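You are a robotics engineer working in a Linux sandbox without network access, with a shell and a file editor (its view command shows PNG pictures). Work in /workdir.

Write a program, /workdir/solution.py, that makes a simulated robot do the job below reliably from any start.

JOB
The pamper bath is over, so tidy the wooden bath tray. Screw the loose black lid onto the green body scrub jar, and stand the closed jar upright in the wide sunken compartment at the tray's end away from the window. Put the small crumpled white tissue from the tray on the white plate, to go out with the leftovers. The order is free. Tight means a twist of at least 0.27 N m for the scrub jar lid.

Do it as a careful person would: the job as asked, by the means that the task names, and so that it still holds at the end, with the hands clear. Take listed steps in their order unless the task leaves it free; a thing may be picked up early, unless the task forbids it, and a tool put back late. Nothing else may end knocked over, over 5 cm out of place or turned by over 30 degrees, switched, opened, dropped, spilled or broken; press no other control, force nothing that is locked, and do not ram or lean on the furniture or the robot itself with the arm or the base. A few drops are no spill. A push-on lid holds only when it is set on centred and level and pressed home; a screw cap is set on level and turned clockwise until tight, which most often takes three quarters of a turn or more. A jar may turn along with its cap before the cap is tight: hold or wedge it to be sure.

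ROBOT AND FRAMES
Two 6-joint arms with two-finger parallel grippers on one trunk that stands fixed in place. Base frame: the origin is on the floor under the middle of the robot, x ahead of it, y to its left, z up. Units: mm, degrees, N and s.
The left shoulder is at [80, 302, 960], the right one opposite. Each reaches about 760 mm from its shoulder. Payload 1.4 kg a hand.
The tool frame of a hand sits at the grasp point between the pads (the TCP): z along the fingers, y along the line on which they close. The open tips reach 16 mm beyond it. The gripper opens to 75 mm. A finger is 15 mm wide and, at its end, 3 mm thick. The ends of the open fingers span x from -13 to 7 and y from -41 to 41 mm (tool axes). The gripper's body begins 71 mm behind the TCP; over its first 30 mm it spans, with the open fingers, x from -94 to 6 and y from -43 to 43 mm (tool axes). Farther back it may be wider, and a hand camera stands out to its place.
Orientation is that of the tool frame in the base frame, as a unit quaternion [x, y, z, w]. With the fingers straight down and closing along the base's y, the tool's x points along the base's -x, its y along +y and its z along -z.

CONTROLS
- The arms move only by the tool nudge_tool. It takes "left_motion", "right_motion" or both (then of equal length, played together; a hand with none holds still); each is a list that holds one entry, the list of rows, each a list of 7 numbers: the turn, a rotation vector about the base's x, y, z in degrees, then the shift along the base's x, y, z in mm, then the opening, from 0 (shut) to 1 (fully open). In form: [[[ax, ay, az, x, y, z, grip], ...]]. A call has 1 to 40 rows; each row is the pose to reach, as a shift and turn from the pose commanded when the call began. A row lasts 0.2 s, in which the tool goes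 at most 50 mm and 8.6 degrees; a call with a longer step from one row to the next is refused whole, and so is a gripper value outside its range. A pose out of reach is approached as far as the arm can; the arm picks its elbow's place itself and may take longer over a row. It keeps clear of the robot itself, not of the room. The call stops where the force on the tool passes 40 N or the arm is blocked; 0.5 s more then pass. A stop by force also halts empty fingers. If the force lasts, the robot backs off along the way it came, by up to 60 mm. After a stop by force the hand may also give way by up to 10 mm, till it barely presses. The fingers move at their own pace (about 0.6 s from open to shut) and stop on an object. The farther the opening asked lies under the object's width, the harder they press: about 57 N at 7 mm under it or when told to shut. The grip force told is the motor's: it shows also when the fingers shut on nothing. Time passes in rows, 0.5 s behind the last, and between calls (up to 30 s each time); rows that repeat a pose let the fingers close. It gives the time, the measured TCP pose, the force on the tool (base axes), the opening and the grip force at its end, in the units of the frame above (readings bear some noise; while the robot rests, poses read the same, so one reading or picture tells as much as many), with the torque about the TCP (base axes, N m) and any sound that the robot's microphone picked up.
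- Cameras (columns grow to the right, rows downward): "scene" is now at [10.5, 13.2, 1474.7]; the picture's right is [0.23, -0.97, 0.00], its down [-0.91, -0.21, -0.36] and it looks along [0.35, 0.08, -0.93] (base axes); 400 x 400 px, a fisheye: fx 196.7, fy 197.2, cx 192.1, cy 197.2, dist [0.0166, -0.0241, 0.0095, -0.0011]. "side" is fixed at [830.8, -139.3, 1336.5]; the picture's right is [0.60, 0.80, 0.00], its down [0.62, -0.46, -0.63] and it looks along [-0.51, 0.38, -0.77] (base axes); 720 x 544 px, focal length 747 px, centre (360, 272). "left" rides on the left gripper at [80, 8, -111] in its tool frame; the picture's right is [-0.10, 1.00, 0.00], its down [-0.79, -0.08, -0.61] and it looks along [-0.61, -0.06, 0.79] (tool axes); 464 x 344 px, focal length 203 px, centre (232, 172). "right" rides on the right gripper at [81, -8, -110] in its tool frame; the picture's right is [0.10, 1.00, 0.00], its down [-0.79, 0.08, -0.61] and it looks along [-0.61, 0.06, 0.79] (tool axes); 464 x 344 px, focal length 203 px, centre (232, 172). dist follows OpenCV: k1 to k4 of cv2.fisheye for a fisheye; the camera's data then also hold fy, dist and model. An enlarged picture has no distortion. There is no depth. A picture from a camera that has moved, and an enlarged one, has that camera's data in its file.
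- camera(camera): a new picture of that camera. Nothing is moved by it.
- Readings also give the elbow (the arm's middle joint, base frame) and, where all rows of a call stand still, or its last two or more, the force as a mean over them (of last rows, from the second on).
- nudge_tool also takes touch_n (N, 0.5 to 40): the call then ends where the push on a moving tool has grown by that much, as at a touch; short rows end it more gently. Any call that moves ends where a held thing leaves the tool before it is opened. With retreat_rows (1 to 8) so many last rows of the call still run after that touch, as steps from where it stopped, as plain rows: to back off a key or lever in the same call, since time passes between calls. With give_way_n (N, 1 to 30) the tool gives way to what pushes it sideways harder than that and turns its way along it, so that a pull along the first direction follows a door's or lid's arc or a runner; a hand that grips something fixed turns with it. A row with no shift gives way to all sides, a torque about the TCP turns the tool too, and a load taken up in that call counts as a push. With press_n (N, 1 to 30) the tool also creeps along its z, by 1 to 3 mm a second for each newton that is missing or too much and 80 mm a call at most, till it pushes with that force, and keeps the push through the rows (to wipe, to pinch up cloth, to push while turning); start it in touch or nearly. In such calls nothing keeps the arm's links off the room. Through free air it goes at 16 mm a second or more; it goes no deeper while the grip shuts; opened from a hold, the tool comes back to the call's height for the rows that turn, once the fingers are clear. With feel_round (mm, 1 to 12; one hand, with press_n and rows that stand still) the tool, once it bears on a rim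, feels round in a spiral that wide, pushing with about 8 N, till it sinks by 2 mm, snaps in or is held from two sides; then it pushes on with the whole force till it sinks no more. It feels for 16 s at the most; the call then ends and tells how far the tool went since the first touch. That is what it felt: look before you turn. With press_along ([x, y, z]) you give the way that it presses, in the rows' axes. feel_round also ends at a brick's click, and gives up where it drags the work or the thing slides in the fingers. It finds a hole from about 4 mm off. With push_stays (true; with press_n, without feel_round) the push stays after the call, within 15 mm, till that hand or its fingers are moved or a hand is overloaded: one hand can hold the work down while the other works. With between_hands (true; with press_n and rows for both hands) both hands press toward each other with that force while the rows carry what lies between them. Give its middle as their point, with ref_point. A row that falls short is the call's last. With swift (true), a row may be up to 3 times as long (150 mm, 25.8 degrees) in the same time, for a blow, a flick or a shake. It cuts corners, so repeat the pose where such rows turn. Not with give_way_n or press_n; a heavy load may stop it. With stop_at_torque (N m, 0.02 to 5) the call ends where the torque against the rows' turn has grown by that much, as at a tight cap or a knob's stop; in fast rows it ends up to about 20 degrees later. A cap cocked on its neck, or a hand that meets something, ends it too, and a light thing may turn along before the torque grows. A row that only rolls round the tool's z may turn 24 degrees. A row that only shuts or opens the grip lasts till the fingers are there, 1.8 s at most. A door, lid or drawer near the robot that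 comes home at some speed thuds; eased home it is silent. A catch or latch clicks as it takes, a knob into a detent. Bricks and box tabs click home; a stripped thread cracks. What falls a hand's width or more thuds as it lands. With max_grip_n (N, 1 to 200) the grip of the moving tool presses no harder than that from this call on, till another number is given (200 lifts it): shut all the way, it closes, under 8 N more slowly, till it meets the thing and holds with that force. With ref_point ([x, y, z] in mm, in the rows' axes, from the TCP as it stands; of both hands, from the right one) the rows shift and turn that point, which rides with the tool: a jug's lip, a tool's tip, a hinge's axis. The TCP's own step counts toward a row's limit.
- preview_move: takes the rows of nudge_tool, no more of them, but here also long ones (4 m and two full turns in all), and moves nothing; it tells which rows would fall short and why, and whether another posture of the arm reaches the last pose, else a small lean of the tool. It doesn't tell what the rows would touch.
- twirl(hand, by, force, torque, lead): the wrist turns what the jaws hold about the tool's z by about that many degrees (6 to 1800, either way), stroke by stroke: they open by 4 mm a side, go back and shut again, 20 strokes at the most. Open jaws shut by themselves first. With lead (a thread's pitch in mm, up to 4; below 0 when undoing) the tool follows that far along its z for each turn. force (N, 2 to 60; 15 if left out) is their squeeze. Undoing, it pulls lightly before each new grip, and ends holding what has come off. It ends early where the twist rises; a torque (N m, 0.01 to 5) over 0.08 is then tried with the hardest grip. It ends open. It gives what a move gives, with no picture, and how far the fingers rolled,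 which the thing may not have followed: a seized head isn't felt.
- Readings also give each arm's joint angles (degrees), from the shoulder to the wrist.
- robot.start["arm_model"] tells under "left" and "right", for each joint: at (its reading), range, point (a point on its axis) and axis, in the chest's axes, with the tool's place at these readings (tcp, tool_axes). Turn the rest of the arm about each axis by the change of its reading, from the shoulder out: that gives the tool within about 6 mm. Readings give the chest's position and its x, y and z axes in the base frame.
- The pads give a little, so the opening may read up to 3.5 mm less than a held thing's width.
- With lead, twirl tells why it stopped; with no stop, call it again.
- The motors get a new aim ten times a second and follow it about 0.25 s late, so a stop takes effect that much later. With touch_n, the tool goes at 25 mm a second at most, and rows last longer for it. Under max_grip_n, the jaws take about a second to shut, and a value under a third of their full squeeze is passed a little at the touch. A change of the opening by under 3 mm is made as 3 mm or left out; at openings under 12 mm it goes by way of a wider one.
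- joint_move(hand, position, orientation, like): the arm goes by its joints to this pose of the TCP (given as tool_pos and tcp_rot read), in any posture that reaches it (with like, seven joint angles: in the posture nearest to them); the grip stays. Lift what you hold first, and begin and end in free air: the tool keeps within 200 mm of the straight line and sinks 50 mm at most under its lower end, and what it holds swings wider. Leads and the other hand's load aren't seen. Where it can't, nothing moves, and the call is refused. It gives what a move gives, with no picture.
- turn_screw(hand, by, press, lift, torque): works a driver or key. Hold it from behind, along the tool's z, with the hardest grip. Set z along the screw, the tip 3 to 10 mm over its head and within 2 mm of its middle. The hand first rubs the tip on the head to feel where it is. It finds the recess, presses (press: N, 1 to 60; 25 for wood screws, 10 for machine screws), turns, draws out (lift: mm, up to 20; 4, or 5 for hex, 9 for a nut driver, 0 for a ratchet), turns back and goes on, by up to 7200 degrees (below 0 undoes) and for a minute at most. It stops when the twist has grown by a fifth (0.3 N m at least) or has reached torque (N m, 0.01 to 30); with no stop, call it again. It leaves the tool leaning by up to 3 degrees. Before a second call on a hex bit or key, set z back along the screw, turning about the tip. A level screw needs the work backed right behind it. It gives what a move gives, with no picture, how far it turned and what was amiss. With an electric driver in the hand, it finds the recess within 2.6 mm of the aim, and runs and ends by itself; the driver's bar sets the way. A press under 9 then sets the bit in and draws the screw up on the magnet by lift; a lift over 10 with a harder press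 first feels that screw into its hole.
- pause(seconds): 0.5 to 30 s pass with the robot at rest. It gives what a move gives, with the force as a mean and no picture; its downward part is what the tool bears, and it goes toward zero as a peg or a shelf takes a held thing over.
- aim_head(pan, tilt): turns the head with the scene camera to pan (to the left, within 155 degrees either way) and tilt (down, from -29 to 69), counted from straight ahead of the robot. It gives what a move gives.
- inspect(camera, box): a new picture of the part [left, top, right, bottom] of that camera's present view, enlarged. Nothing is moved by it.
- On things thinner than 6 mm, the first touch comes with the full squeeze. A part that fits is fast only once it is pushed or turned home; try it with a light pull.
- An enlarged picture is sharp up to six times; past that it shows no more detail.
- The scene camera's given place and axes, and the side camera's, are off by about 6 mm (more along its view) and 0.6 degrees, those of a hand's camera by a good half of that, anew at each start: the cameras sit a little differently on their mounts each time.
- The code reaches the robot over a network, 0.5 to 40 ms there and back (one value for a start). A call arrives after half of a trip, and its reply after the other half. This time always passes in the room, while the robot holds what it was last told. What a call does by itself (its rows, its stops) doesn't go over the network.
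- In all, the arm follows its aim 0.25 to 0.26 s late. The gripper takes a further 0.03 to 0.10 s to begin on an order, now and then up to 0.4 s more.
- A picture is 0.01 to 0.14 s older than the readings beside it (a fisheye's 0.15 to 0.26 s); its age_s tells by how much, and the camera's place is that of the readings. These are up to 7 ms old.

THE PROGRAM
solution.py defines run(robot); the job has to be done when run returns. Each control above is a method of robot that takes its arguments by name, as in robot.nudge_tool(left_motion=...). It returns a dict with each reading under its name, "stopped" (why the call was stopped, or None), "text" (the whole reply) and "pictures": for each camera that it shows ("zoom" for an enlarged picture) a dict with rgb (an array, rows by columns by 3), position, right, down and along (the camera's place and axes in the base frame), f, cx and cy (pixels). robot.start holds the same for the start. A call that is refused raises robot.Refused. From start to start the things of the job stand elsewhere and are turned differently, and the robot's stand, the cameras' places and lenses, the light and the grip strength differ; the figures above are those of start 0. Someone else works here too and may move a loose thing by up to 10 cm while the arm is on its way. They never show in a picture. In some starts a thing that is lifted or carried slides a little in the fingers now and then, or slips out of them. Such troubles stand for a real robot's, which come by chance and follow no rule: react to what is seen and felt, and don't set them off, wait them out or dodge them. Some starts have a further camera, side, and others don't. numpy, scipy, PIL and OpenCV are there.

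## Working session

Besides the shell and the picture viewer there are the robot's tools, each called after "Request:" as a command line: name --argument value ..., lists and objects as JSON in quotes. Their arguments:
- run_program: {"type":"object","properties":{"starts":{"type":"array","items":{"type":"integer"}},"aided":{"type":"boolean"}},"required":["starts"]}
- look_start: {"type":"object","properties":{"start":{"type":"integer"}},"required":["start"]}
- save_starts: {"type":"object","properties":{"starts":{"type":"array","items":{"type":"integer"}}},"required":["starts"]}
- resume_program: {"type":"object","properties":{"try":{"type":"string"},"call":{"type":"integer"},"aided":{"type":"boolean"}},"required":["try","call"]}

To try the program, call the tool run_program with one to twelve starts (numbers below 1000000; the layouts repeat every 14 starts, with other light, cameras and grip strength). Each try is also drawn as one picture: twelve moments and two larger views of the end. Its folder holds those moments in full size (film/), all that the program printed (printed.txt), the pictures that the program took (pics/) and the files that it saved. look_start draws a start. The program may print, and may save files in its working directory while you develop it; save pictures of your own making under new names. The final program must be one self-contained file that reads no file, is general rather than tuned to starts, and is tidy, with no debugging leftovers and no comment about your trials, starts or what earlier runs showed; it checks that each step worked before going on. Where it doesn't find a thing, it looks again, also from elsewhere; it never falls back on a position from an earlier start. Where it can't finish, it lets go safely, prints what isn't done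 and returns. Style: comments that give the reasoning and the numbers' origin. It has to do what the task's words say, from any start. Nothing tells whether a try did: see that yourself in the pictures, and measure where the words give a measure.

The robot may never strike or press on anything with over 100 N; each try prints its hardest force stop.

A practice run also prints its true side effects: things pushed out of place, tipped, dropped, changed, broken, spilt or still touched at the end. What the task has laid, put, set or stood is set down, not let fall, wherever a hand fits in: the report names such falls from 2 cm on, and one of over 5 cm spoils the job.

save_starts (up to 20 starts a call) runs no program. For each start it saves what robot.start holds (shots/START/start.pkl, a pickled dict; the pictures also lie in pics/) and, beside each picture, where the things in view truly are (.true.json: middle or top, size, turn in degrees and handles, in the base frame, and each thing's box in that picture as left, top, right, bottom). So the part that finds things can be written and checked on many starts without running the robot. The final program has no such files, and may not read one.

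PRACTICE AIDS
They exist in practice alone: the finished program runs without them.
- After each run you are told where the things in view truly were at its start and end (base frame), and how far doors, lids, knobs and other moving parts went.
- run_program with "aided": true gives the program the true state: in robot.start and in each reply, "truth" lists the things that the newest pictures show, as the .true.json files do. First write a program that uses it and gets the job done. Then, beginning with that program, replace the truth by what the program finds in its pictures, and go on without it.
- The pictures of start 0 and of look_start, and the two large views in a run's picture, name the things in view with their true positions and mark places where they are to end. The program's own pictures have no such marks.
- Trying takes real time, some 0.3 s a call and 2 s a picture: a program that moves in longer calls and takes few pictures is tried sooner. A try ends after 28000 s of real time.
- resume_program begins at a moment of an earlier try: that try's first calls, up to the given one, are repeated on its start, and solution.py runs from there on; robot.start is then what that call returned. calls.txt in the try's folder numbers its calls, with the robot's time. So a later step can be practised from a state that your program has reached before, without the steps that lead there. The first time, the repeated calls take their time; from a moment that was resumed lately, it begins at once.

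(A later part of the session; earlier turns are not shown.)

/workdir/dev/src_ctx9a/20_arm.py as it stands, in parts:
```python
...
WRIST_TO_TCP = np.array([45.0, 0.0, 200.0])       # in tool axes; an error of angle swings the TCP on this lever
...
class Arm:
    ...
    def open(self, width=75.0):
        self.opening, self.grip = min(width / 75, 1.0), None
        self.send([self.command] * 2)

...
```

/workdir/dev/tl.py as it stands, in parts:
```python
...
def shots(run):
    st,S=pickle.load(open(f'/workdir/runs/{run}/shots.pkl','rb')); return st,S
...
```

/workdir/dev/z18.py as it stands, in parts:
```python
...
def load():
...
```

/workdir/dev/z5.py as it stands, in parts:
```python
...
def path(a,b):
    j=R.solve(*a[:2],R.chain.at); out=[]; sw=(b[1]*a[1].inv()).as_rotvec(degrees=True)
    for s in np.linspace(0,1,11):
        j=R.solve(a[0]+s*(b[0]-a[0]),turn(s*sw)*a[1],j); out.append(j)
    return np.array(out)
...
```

```bash
cd /workdir/dev; python3 - <<'E'
from tl import *
import os,re,collections
C=collections.Counter(); N={'left':[], 'right':[]}
for d in sorted(glob.glob('/workdir/runs/05*_start*')+glob.glob('/workdir/runs/04[2459]*_start*')):
    if not os.path.exists(d+'/trace.pkl'): continue
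    for t in pickle.load(open(d+'/trace.pkl','rb')):
        if 'leant' in t['text']: C[d[-11:]]+=1
        for side in ('left','right'):
            w=np.array(t[side+'_tool_pos'])-Rotation.from_quat(t[side+'_tcp_rot']).apply(WRIST_TO_TCP); q=t[side+'_joint angles']
            if side+' hand out of reach' in t['text'] and 'body' in t['text']: print(d[-11:],t['n'],side,w,q)
            elif d[-11:-8] in ('045','052') and t['n']>5: N[side].append(np.r_[w,q])
print(C)
for s in N: print(s,np.percentile(N[s],(0,1,99,100),axis=0))
E
```

```text
042_start14 137 left [246.6 295.4 988. ] [4.4, -1.7, 0.0, 157.4, -1.6, 72.3, -21.9]
042_start18 140 left [219.2 115.9 848. ] [46.9, 48.9, 0.0, 145.0, -49.4, 106.6, 3.0]
042_start18 141 left [220.9 122.1 837.8] [45.7, 51.5, 0.0, 144.6, -48.9, 105.6, 2.5]
042_start23 87 right [ 252.8 -188.   849.9] [34.0, 51.2, 0.0, 151.4, -75.1, 63.7, -16.1]
042_start23 90 right [ 257.  -184.4  844.9] [34.1, 53.6, 0.0, 149.7, -80.3, 63.4, -16.5]
042_start23 141 right [ 242.9 -190.4  860.7] [34.9, 48.2, 0.0, 154.4, -75.2, 63.4, -17.3]
042_start23 149 right [ 258.1 -168.6  818.8] [37.0, 60.9, 0.0, 144.5, -83.0, 64.2, -16.1]
042_start23 164 left [233.6 192.  840.1] [32.1, 54.9, 0.0, 153.0, -74.7, 88.5, -11.6]
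042_start23 167 left [233.6 192.1 840.2] [32.0, 54.9, 0.0, 153.0, -74.7, 88.5, -11.6]
042_start23 168 left [237.7 201.3 819.5] [29.9, 62.2, 0.0, 150.5, -83.0, 84.7, -9.4]
045_start15 97 right [ 246.4 -150.8  768.2] [42.0, 73.9, 0.0, 136.5, -86.3, 65.8, -11.1]
045_start27 93 right [ 245.3 -151.6  757.9] [42.1, 76.4, 0.0, 134.9, -86.8, 65.6, -8.9]
045_start27 94 right [ 244.1 -152.4  761.8] [42.0, 75.5, 0.0, 135.8, -87.2, 65.6, -9.0]
049_start29 144 right [ 246.2 -139.1  767.6] [43.8, 74.1, 0.0, 134.7, -87.7, 67.8, -11.3]
049_start29 145 right [ 244.9 -142.3  781.5] [43.4, 70.7, 0.0, 137.6, -86.9, 67.2, -11.7]
052_start41 117 right [ 244.8 -151.6  763.6] [42.1, 75.1, 0.0, 136.0, -86.6, 65.7, -7.6]
052_start43 99 right [ 247.7 -146.5  767.5] [42.5, 74.1, 0.0, 135.5, -87.0, 66.1, -8.9]
052_start43 100 right [ 245.8 -148.7  784.1] [42.4, 70.2, 0.0, 138.8, -86.8, 66.2, -9.1]
057_start33 18 left [200.3  31.5 924.7] [58.2, 30.9, 0.0, 131.7, -1.8, 133.3, 63.1]
057_start33 19 left [200.4  31.6 924.8] [58.2, 30.9, 0.0, 131.7, -1.8, 133.3, 63.1]
057_start33 24 left [162.3 -48.7 897.2] [69.4, 42.8, 0.0, 115.8, 2.5, 143.8, 71.1]
057_start33 37 left [199.9   5.4 923.1] [60.4, 34.1, 0.0, 124.8, 6.6, 137.1, 65.5]
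057_start33 50 left [199.1  20.4 925.2] [59.1, 31.6, 0.0, 129.4, 0.2, 136.4, 62.4]
057_start33 63 left [198.7  20.1 924.4] [59.3, 32.0, 0.0, 128.8, 3.1, 135.7, 65.2]
057_start33 64 left [198.8  20.3 924.4] [59.3, 32.0, 0.0, 128.7, 3.1, 135.7, 65.1]
057_start33 69 left [170.6 -62.  881.7] [69.1, 47.3, 0.0, 114.8, -17.8, 142.7, 54.4]
057_start33 71 left [170.5 -62.  881.7] [69.1, 47.3, 0.0, 114.8, -17.8, 142.7, 54.4]
057_start33 85 left [205.8  38.5 923.6] [56.7, 30.7, 0.0, 133.0, -4.2, 132.2, 60.4]
Counter({'042_start23': 33, '052_start37': 5, '045_start23': 4})
left [[ 261.3  -17.9  739.6  -44.5   16.9    0.    48.   -68.7   57.6 -114.7]
 [ 276.5   34.5  746.1  -44.3   17.7    0.    60.8  -61.2   62.  -113.4]
 [ 549.1  535.4 1082.1   37.5   81.2    0.   146.8   55.3  110.    92.6]
 [ 580.5  537.1 1084.3   40.5   85.4    0.   150.3   55.8  113.9  114.8]]
right [[ 244.1 -287.3  735.6    2.3   15.1    0.   110.5  -89.    44.   -23.9]
 [ 244.7 -286.9  736.1    2.4   15.2    0.   110.8  -87.2   52.5  -17.7]
 [ 374.3  -62.7 1053.4   48.3   80.7    0.   139.9   47.2   90.6   -4.1]
 [ 374.8  -61.5 1053.8   48.4   80.7    0.   145.6   47.2   90.6   -3.5]]
```

```bash
cd /workdir/dev; python3 - <<'E'
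from tl import *
for run in ('052_start37','045_start23'):
  for t in pickle.load(open(f'/workdir/runs/{run}/trace.pkl','rb')):
    L=[l for l in t['text'].split('\n') if 'leant' in l or 'stops so far' in l]
    if L or 'hold_jar' in t['who'] or 'let_go_of_jar' in t['who']:
        w=np.array(t['right_tool_pos'])-Rotation.from_quat(t['right_tcp_rot']).apply(WRIST_TO_TCP)
        print(run,t['n'],'>'.join(t['who'][2:5]),t['right_tool_pos'],'wrist',w,'elbow',t['right_elbow'],t['right_joint angles'],np.round(t['right_ft_force']),L)
E
python3 - <<'E'
import pickle,glob
for s in range(37,45):
    st=pickle.load(open(f'/workdir/runs/052_start{s}/shots.pkl','rb'))[0]
    print(s,s%14,st['chest position'],st['arm_model']['right']['point'][0],st['right_tool_pos'])
E
```

```text
052_start37 72 hold_jar>glide>track [319.0, -9.2, 686.8] wrist [ 257.9 -153.7  818.8] elbow [253.1, -139.9, 1088.2] [39.7, 60.9, 0.0, 142.6, -83.2, 65.9, -13.4] [ 4. -2.  6.] ['the right forearm leant on something, up to 12 N']
052_start37 73 hold_jar>settle>go [312.5, -3.1, 644.3] wrist [ 256.5 -143.6  782.7] elbow [260.1, -123.0, 1051.1] [41.5, 69.8, 0.0, 136.3, -83.5, 67.1, -13.9] [ 3. -1.  4.] ['the right forearm leant on something, up to 10 N']
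052_start37 74 hold_jar>settle>go [312.0, -2.3, 646.3] wrist [ 256.  -143.3  784.2] elbow [260.1, -122.0, 1052.9] [41.7, 69.4, 0.0, 136.6, -83.5, 67.1, -13.7] [ 2. -0. -3.] ['the right forearm leant on something, up to 5 N']
052_start37 75 hold_jar>settle>go [313.6, -1.7, 646.7] wrist [ 255.9 -142.2  784.4] elbow [258.8, -122.0, 1052.7] [41.7, 69.4, 0.0, 136.4, -83.6, 67.6, -13.3] [ 3. -2. -1.] ['the right forearm leant on something, up to 5 N']
052_start37 77 hold_jar>settle>go [332.7, 34.8, 619.2] wrist [ 277.  -117.4  744.7] elbow [263.9, -111.0, 1014.1] [42.8, 78.2, 0.0, 123.2, -83.8, 66.2, -9.2] [1. 0. 3.] ['the right forearm leant on something, up to 5 N']
052_start37 78 hold_jar>settle>go [336.5, 36.3, 622.2] wrist [ 279.6 -117.   745.9] elbow [265.0, -112.0, 1015.1] [42.5, 78.0, 0.0, 123.0, -83.9, 66.0, -9.3] [-0.  1. -1.] []
052_start37 79 hold_jar>settle>go [337.9, 32.2, 621.6] wrist [ 279.6 -119.3  746.8] elbow [266.0, -113.1, 1015.9] [42.2, 77.9, 0.0, 123.4, -83.9, 66.4, -9.7] [ 0.  2. -2.] []
052_start37 81 hold_jar>settle>go [359.5, 63.4, 632.0] wrist [296.4 -97.6 742.1] elbow [263.9, -109.0, 1009.1] [43.0, 79.2, 0.0, 116.5, -84.0, 66.7, -6.3] [ 1. -0.  2.] []
052_start37 82 hold_jar>settle>go [359.0, 64.1, 632.1] wrist [295.9 -96.9 742.2] elbow [263.9, -109.0, 1009.1] [43.1, 79.2, 0.0, 116.5, -84.0, 66.7, -6.3] [ 0. -0. -2.] []
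052_start37 83 hold_jar>settle>go [359.8, 64.3, 633.1] wrist [296.6 -96.9 742.8] elbow [264.1, -109.1, 1010.0] [43.0, 79.1, 0.0, 116.5, -84.0, 66.8, -5.7] [ 0.  0. -4.] []
052_start37 84 hold_jar>go>follow [366.4, 84.2, 627.7] wrist [304.1 -76.9 738.2] elbow [259.1, -103.0, 1005.1] [44.6, 80.1, 0.0, 111.2, -79.7, 68.0, -5.3] [ 1. -1.  1.] []
052_start37 85 hold_jar>grasp>send [367.0, 84.9, 627.2] wrist [305.2 -76.3 737.7] elbow [259.9, -102.9, 1004.9] [44.5, 80.3, 0.0, 110.9, -79.6, 67.9, -5.3] [-1. -1.  3.] []
052_start37 86 hold_jar>grasp>send [366.9, 85.0, 627.3] wrist [305.1 -76.2 737.8] elbow [259.9, -102.9, 1004.9] [44.6, 80.2, 0.0, 110.9, -79.5, 67.9, -5.3] [ 1. -1.  0.] []
052_start37 103 let_go_of_jar>go>follow [371.1, 84.9, 628.3] wrist [304.  -74.4 738.4] elbow [259.1, -103.1, 1005.1] [44.8, 80.3, 0.0, 110.8, -79.9, 69.6, -5.4] [ 0. -0.  1.] []
052_start37 104 let_go_of_jar>open>send [369.5, 85.4, 627.6] wrist [303.7 -74.2 738.1] elbow [259.0, -102.0, 1004.9] [44.8, 80.3, 0.0, 110.8, -79.7, 69.2, -5.5] [-2.  1. -1.] []
052_start37 105 let_go_of_jar>go>follow [348.5, 42.4, 631.5] wrist [ 289.7 -112.   752.8] elbow [266.1, -115.1, 1023.0] [41.9, 76.2, 0.0, 121.8, -81.9, 65.9, -7.9] [-1.  1. -4.] []
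052_start37 106 let_go_of_jar>go>follow [333.6, 5.0, 630.0] wrist [ 279.8 -143.7  760.4] elbow [273.9, -128.1, 1029.9] [38.7, 74.6, 0.0, 129.1, -83.4, 63.3, -10.8] [ 0.  1. -3.] []
052_start37 107 let_go_of_jar>go>follow [328.1, -4.5, 660.0] wrist [ 274.3 -153.7  789.9] elbow [268.9, -138.2, 1060.1] [37.8, 67.8, 0.0, 136.0, -83.4, 62.5, -10.9] [ 0.  0. -3.] []
045_start23 69 hold_jar>glide>track [320.1, -14.7, 689.8] wrist [ 256.9 -157.2  823. ] elbow [251.8, -142.9, 1093.0] [39.2, 59.7, 0.0, 143.7, -82.7, 66.3, -14.1] [ 7. -2.  7.] ['the right forearm leant on something, up to 13 N']
045_start23 70 hold_jar>settle>go [313.6, -6.8, 645.1] wrist [ 254.8 -145.4  784.3] elbow [261.1, -124.0, 1052.9] [41.3, 69.4, 0.0, 136.9, -83.4, 67.8, -13.9] [ 5. -2.  5.] ['the right forearm leant on something, up to 13 N']
045_start23 71 hold_jar>settle>go [311.2, -6.5, 645.5] wrist [ 254.7 -145.9  784.8] elbow [261.1, -124.0, 1052.9] [41.3, 69.3, 0.0, 137.1, -83.4, 67.1, -14.1] [ 5. -1. -4.] ['the right forearm leant on something, up to 9 N']
045_start23 73 hold_jar>settle>go [324.0, 37.4, 613.4] wrist [ 272.2 -114.7  740.6] elbow [261.0, -106.0, 1010.0] [43.9, 79.1, 0.0, 122.9, -83.8, 66.7, -8.2] [ 0. -0.  2.] ['the right forearm leant on something, up to 10 N']
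045_start23 74 hold_jar>settle>go [332.7, 37.8, 617.3] wrist [ 276.  -114.1  742.7] elbow [263.0, -108.8, 1012.1] [43.2, 78.7, 0.0, 122.5, -83.9, 67.1, -7.7] [-1.  0. -3.] []
045_start23 75 hold_jar>settle>go [335.8, 40.2, 621.4] wrist [ 279.5 -113.5  744.8] elbow [263.9, -110.1, 1014.0] [43.0, 78.3, 0.0, 122.3, -83.8, 66.5, -8.2] [-1.  1.  0.] []
045_start23 77 hold_jar>settle>go [352.0, 61.8, 624.6] wrist [289.4 -96.9 738.3] elbow [262.2, -106.0, 1006.1] [43.9, 79.9, 0.0, 116.9, -84.0, 67.7, -6.6] [ 1. -0.  4.] []
045_start23 78 hold_jar>go>follow [361.8, 83.3, 624.5] wrist [299.  -76.5 736.5] elbow [257.0, -101.1, 1002.9] [45.2, 80.6, 0.0, 111.7, -80.3, 68.8, -6.1] [ 0. -2.  3.] []
045_start23 79 hold_jar>grasp>send [361.9, 83.4, 624.4] wrist [298.7 -76.6 735.9] elbow [257.0, -101.1, 1002.9] [45.2, 80.7, 0.0, 111.6, -80.4, 68.8, -6.1] [-0. -1.  3.] []
045_start23 96 let_go_of_jar>go>follow [365.3, 84.2, 625.1] wrist [298.7 -74.8 736. ] elbow [257.0, -100.0, 1003.0] [45.4, 80.7, 0.0, 111.4, -80.6, 69.8, -6.6] [-1. -1.  2.] []
045_start23 97 let_go_of_jar>open>send [363.7, 84.9, 625.1] wrist [298.4 -74.7 735.9] elbow [257.0, -100.0, 1003.0] [45.4, 80.7, 0.0, 111.4, -80.6, 69.4, -6.1] [0. 0. 1.] []
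045_start23 98 let_go_of_jar>go>follow [341.9, 43.3, 628.4] wrist [ 284.  -109.5  752.2] elbow [262.9, -111.8, 1022.1] [42.9, 76.4, 0.0, 122.3, -82.0, 66.9, -8.5] [-1.  1. -3.] []
045_start23 99 let_go_of_jar>go>follow [328.7, 5.7, 625.9] wrist [ 273.4 -140.3  758.8] elbow [271.9, -123.8, 1028.0] [39.7, 75.1, 0.0, 129.3, -83.4, 64.7, -11.5] [ 0.  2. -2.] []
045_start23 100 let_go_of_jar>go>follow [326.2, -2.6, 661.4] wrist [ 269.8 -149.8  792.4] elbow [265.0, -134.8, 1061.9] [38.9, 67.3, 0.0, 136.5, -83.4, 64.1, -11.8] [-0.  1. -2.] []
37 9 [0.0, 0.2, 959.9] [60.0, -300.0, -40.9] [330.6, 13.9, 806.3]
38 10 [0.1, -0.1, 959.9] [60.0, -300.0, -40.9] [326.5, -64.6, 875.2]
39 11 [-0.2, -0.0, 960.0] [60.0, -300.0, -40.9] [273.3, 9.0, 845.9]
40 12 [0.0, -0.0, 960.0] [60.0, -300.0, -40.9] [331.5, -30.0, 807.2]
41 13 [0.0, -0.0, 960.1] [60.0, -300.0, -40.9] [273.0, 12.3, 903.6]
42 0 [-0.2, -0.0, 959.9] [60.0, -300.0, -40.9] [334.1, -6.5, 836.9]
43 1 [0.2, -0.1, 960.0] [60.0, -300.0, -40.9] [334.4, 1.6, 827.7]
44 2 [-0.0, 0.1, 959.9] [60.0, -300.0, -40.9] [270.8, 33.9, 842.7]
```

```bash
cd /workdir; ls; wc -l src/*; cat build
```

```text
__pycache__
build
dev
m_scene.png
mk
mont.py
pics
runs
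shots
solution.py
src
start0
tools_truth.py
v.png
v2.png
   46 src/10_head.py
  269 src/20_arm.py
  140 src/30_view.py
  351 src/40_things.py
  203 src/50_bench.py
  457 src/60_jar.py
  118 src/70_tissue.py
   48 src/80_run.py
 1632 total
#!/bin/bash
# ./build -> final program; ./build rN -> development run with dev/dbg.py + dev/rN.py
cd /workdir
if [ -z "$1" ]; then cat src/*.py > solution.py; else cat src/*.py dev/dbg.py dev/$1.py > solution.py; fi
python3 -m py_compile solution.py && wc -l solution.py
```

```bash
cd /workdir; cat src/10_head* src/20_arm*
```

```text
"""Tidy the bath tray: close the scrub jar, stand it in the end compartment, put the tissue on the plate."""
import functools

import cv2
import numpy as np
from scipy.optimize import least_squares
from scipy.spatial.transform import Rotation

UP = np.array([0.0, 0.0, 1.0])


class Trouble(Exception):
    """A step did not work out."""


def level(heading):
    """Horizontal unit vector at this azimuth."""
    return np.array([np.cos(np.radians(heading)), np.sin(np.radians(heading)), 0.0])


def azimuth(vector):
    return np.degrees(np.arctan2(vector[1], vector[0]))


def turn(vector):
    """Rotation by a rotation vector in degrees."""
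    return Rotation.from_rotvec(vector, degrees=True)


def tilting(axis, onto):
    """The least rotation that takes one direction onto another."""
    return Rotation.align_vectors([onto], [axis])[0]


def angle(axis, other=UP):
    return np.degrees(np.arccos(np.clip(axis @ other, -1, 1)))


def attitude(heading, lean):
    """Tool orientation with its camera facing `heading` and the fingers swung `lean` from straight down that way."""
    return turn(heading * UP) * turn([0, 180 - lean, 0])


def at_height(point, z):
    return np.array([point[0], point[1], z], float)


# ---------------------------------------------------------------- arms

JOINTS = [0, 1, 3, 4, 5, 6]                       # the model's third joint is fixed
STIFFNESS = np.radians([80, 80, 80, 10, 10, 10])  # N m per degree that a joint lies off its command
PLAY = np.array([0.18, 0.75, 0.27, 0.25, 0.3, 0.3])  # degrees by which friction makes a moving joint trail
WRIST_TO_TCP = np.array([45.0, 0.0, 200.0])       # in tool axes; an error of angle swings the TCP on this lever


class Chain:
    """Kinematics of one arm, from the robot's own model."""

    def __init__(self, model, chest):
        self.at = np.array(model["at"])[JOINTS]
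        self.limits = np.array(model["range"])[JOINTS]
        self.points = np.array(model["point"])[JOINTS] + chest
        axes = np.array(model["axis"])[JOINTS]
        self.axes = axes / np.linalg.norm(axes, axis=1)[:, None]
        self.tcp = np.array(model["tcp"]) + chest
        self.tool = Rotation.from_matrix(np.array(model["tool_axes"]).T)

    def forward(self, joints):
        """Tool position, orientation and Jacobian (per radian, in metres)."""
        rot, shift, points, axes = np.eye(3), np.zeros(3), [], []
        for point, axis, change in zip(self.points, self.axes, np.radians(joints - self.at)):
            points.append(rot @ point + shift)
            axes.append(rot @ axis)
            step = cv2.Rodrigues(axis * change)[0]
            shift = shift + rot @ (point - step @ point)
            rot = rot @ step
        tcp = rot @ self.tcp + shift
        jacobian = np.hstack([np.cross(axes, tcp - np.array(points)) / 1000, axes]).T
        return tcp, Rotation.from_matrix(rot) * self.tool, jacobian

    def inverse(self, position, orientation, near):
        """The joints closest to `near` that reach the pose, or None."""
        joints = np.array(near, float)
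        for _ in range(50):
            tcp, rot, jacobian = self.forward(joints)
            error = np.r_[(position - tcp) / 1000, (orientation * rot.inv()).as_rotvec()]
            if np.linalg.norm(error) < 1e-5:
                return joints
            step = np.linalg.solve(jacobian.T @ jacobian + 1e-6 * np.eye(6), jacobian.T @ error)
            joints += np.clip(np.degrees(step), -12, 12)
        return None

    def margin(self, joints):
        """Degrees left to the nearest joint limit."""
        if joints is None:
            return -np.inf
        return min((joints - self.limits[:, 0]).min(), (self.limits[:, 1] - joints).min())

    def comfort(self, joints):
        """The same for planning: with a nearly straight elbow the readings stray by centimetres, so that is a limit too."""
        return -np.inf if joints is None else min(self.margin(joints), joints[2] - 38)

    def clip(self, joints, spare):
        return np.clip(joints, self.limits[:, 0] + spare, self.limits[:, 1] - spare)

    def rows(self, start, path):
        """The path with joints put in between wherever a step is more than a row's 50 mm or 8.6 degrees."""
        rows = []
        for first, last in zip([start] + path, path):
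            (here, frame, _), (there, goal, _) = self.forward(first), self.forward(last)
            share = max(np.linalg.norm(there - here) / 45, np.degrees((goal * frame.inv()).magnitude()) / 8.2)
            rows += list(np.linspace(first, last, 2 + int(share))[1:])
        return rows


def eased(steps):
    """Fractions of a way, at most 1 / steps apart, that start and end softly: the arm overshoots a sudden stop."""
    count = int(np.ceil(steps)) + 3
    speed = np.minimum(1, np.minimum(np.arange(count) + 0.5, count - np.arange(count) - 0.5) / 3)
    return np.cumsum(speed) / speed.sum()


class Arm:
    """One arm, steered in true coordinates.

    Its readings are off by some millimetres and degrees, which the hand's camera measures (`skew`, `offset`).
    Its joints trail their command by friction and load, so the command is led by just that much.
    """

    def __init__(self, robot, side):
        self.robot, self.side, self.reply = robot, side, robot.start
        self.other = None             # the second arm
        self.chain = Chain(robot.start["arm_model"][side], np.array(robot.start["chest position"]))
        self.skew, self.offset = Rotation.identity(), np.zeros(3)
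        self.lens = self.to_tool(robot.start["pictures"][side]["position"])
        self.calibrated = False
        self.opening = 1.0
        self.grip = None              # width of what the fingers hold
        self.command = self.joints()
        self.bias = np.zeros(6)       # steady lag of the joints
        self.load = 0.0               # weight that the hand carries
        self.push = np.zeros(3)       # force that the tool is made to exert

    def read(self, name):
        return np.array(self.reply[f"{self.side}_{name}"])

    @property
    def position(self):
        return self.read("tool_pos") + self.misreading(self.orientation)

    @property
    def orientation(self):
        return self.skew * Rotation.from_quat(self.read("tcp_rot"))

    @property
    def heading(self):
        return azimuth(self.orientation.apply([0, 1, 0])) - 90

    def misreading(self, orientation):
        return self.offset + orientation.apply(WRIST_TO_TCP) - (self.skew.inv() * orientation).apply(WRIST_TO_TCP)

    def correct(self, rotation, shift):
        """Take note that the tool is truly turned and shifted by this much more than was thought."""
        position = self.position + shift
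        self.skew = turn(rotation) * self.skew
        self.offset = self.offset + position - self.position

    def to_world(self, point):
        return self.position + self.orientation.apply(point)

    def to_tool(self, point):
        return self.orientation.inv().apply(point - self.position)

    def joints(self):
        # The pose is read more finely than the joint angles are.
        angles = self.read("joint angles")[JOINTS]
        exact = self.chain.inverse(self.read("tool_pos"), Rotation.from_quat(self.read("tcp_rot")), angles)
        return angles if exact is None else exact

    def solve(self, position, orientation, near=None):
        near = self.joints() if near is None else near
        return self.chain.inverse(position - self.misreading(orientation), self.skew.inv() * orientation, near)

    def bend(self, joints, force):
        """Degrees by which the joints give way when the tool exerts this force."""
        return self.chain.forward(joints)[2][:3].T @ force / STIFFNESS

    def send(self, commands, **options):
        """Play joint commands as rows, which count from the last command."""
        commands = self.chain.rows(self.command, commands)
        for first in range(0, len(commands), 40):
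            origin, frame, _ = self.chain.forward(self.command)
            rows = []
            for self.command in commands[first:first + 40]:
                position, orientation, _ = self.chain.forward(self.command)
                rotation = (orientation * frame.inv()).as_rotvec(degrees=True)
                rows.append([float(x) for x in (*rotation, *(position - origin), self.opening)])
            self.reply = self.other.reply = self.robot.nudge_tool(**{f"{self.side}_motion": [rows]}, **options)
            lost = self.grip and self.read("grip_width") < 0.5 * self.grip
            if lost:
                self.grip, self.load = None, 0.0
            if self.reply["stopped"]:
                for arm in (self, self.other):   # a stop makes the measured pose the command, for both arms
                    arm.command, arm.push = arm.joints(), np.zeros(3)
                raise Trouble(self.reply["stopped"])
            if lost:
                raise Trouble(f"the {self.side} hand has lost what it held")

    def track(self, path, push=0.0, touching=False):
        """Pass through the joint positions, one a row, while the downward push fades over to `push` newtons."""
        joints = self.joints()
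        lag = self.command - joints - self.bias - self.bend(joints, self.push)
        play = np.clip(lag, -PLAY, PLAY)
        excess, commands, travel = lag - play, [], np.zeros(6)
        for i, ahead in enumerate(path):
            step, joints = ahead - joints, ahead
            # The lead swings over quickly when a joint reverses; `travel` is its way since then.
            play = np.clip(play + 8 * step, -PLAY, PLAY)
            travel = np.where(step * travel < 0, 0, travel) + step
            share = min(1.0, (i + 1) / min(len(path), 5))
            force = self.push + ((self.load - push) * UP - self.push) * share
            lead = self.bias + play + excess * (1 - share) + self.bend(joints, force)
            commands.append(self.chain.clip(joints + lead, 0.3))
        self.push = (self.load - push) * UP
        self.send(commands + commands[-1:])
        if not push and not touching:
            # Only joints that were really sliding tell their steady lag; the others may just be stuck.
            bias = self.bias + (joints - self.joints()) * np.where(np.abs(travel) > 0.3, 0.6, 0.3)
            self.bias = np.clip(bias, -2.5, 2.5)
            self.command = self.command - (bias - self.bias)   # no joint lags by more, so the command was misjudged

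    def follow(self, poses, slack=1.0, **options):
        """The same for poses; a joint that should pass its limit by up to `slack` degrees just stays there."""
        path = [self.joints()]
        for position, orientation in poses:
            path.append(self.solve(position, orientation, path[-1]))
            if self.chain.margin(path[-1]) < -slack or np.abs(path[-1] - path[-2]).max() > 25:
                raise Trouble(f"the {self.side} arm does not reach {position.round()}")
        self.track([self.chain.clip(joints, 1.0) for joints in path[1:]], **options)

    def glide(self, position, orientation):
        """Go to a pose with all joints turning evenly, on a curve that bends no joint further than its ends do."""
        start, end = self.joints(), self.solve(position, orientation, self.chain.at)
        if self.chain.margin(end) < 0:
            raise Trouble(f"the {self.side} arm does not reach {position.round()}")
        self.track([start + share * (end - start) for share in eased(np.abs(end - start).max() / 8)])

    def go(self, position, orientation=None, speed=30.0, **options):
        """Go straight to a pose, at up to `speed` mm a row."""
        start, frame = self.position, self.orientation
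        way = np.asarray(position) - start
        swing = np.zeros(3) if orientation is None else (orientation * frame.inv()).as_rotvec(degrees=True)
        steps = max(np.linalg.norm(way) / speed, np.linalg.norm(swing) / 6.5)
        self.follow([(start + way * s, turn(swing * s) * frame) for s in eased(steps)], **options)

    def sweep(self, pivot, axis, degrees, pace=6.0, **options):
        """Turn the tool about the axis through `pivot`, by `pace` degrees a row."""
        arm, frame = self.position - pivot, self.orientation
        swings = [turn(degrees * share * axis) for share in eased(abs(degrees) / pace)]
        self.follow([(pivot + swing.apply(arm), swing * frame) for swing in swings], **options)

    def sweep_room(self, pivot, axis, way):
        """How far the joints let the tool turn about that axis; `way` is 1 for anticlockwise, -1 for clockwise."""
        joints, arm, frame = self.joints(), self.position - pivot, self.orientation
        for degrees in range(0, 360, 3):
            swing = turn(way * (degrees + 3) * axis)
            joints = self.solve(pivot + swing.apply(arm), swing * frame, joints)
            if self.chain.comfort(joints) < 2.5:
                break
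        return degrees

    def twist(self, pivot, axis):
        """Torque on the tool about the axis through `pivot`."""
        return (self.read("ft_torque") + np.cross(self.position - pivot, self.read("ft_force")) / 1000) @ axis

    def settle(self, position, orientation=None, within=1.5, speed=8.0, tries=4):
        """Go to a pose in free air and correct until the reading agrees; returns what error is left."""
        orientation = self.orientation if orientation is None else orientation
        for _ in range(tries):
            self.go(position, orientation, speed)
            if np.linalg.norm(self.position - position) < within:
                break
        return np.linalg.norm(self.position - position)

    def grasp(self, least, most, thing, firmly=True):
        """Shut the fingers, which must stop at a width that fits the thing."""
        self.opening = 0.0
        # Under 8 N they close slowly; a knock would run through the tray and upset the fruit in the glass.
        self.send([self.command] * 2, max_grip_n=6)
        if firmly:
            self.send([self.command] * 2, max_grip_n=200)
        if not least < self.read("grip_width") < most:
            raise Trouble(f"the {self.side} hand missed the {thing}")
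        self.grip = self.read("grip_width")

    def open(self, width=75.0):
        self.opening, self.grip = min(width / 75, 1.0), None
        self.send([self.command] * 2)

    def release(self, width=75.0):
        """Open the hand without its jumping up as the weight leaves it."""
        self.load = 0.0
        self.go(self.position, touching=True)
        self.open(width)

    def set_down(self):
        """Lower what the hand holds in short steps until something bears it; the soft arm then pushes with some 4 N."""
        for _ in range(15):
            height = self.position[2]
            self.go(self.position - 8 * UP, speed=4, touching=True)
            if height - self.position[2] < 3:
                break

    def back_off(self, distance):
        self.go(self.to_world([0, 0, -distance]), speed=6, slack=20)
```

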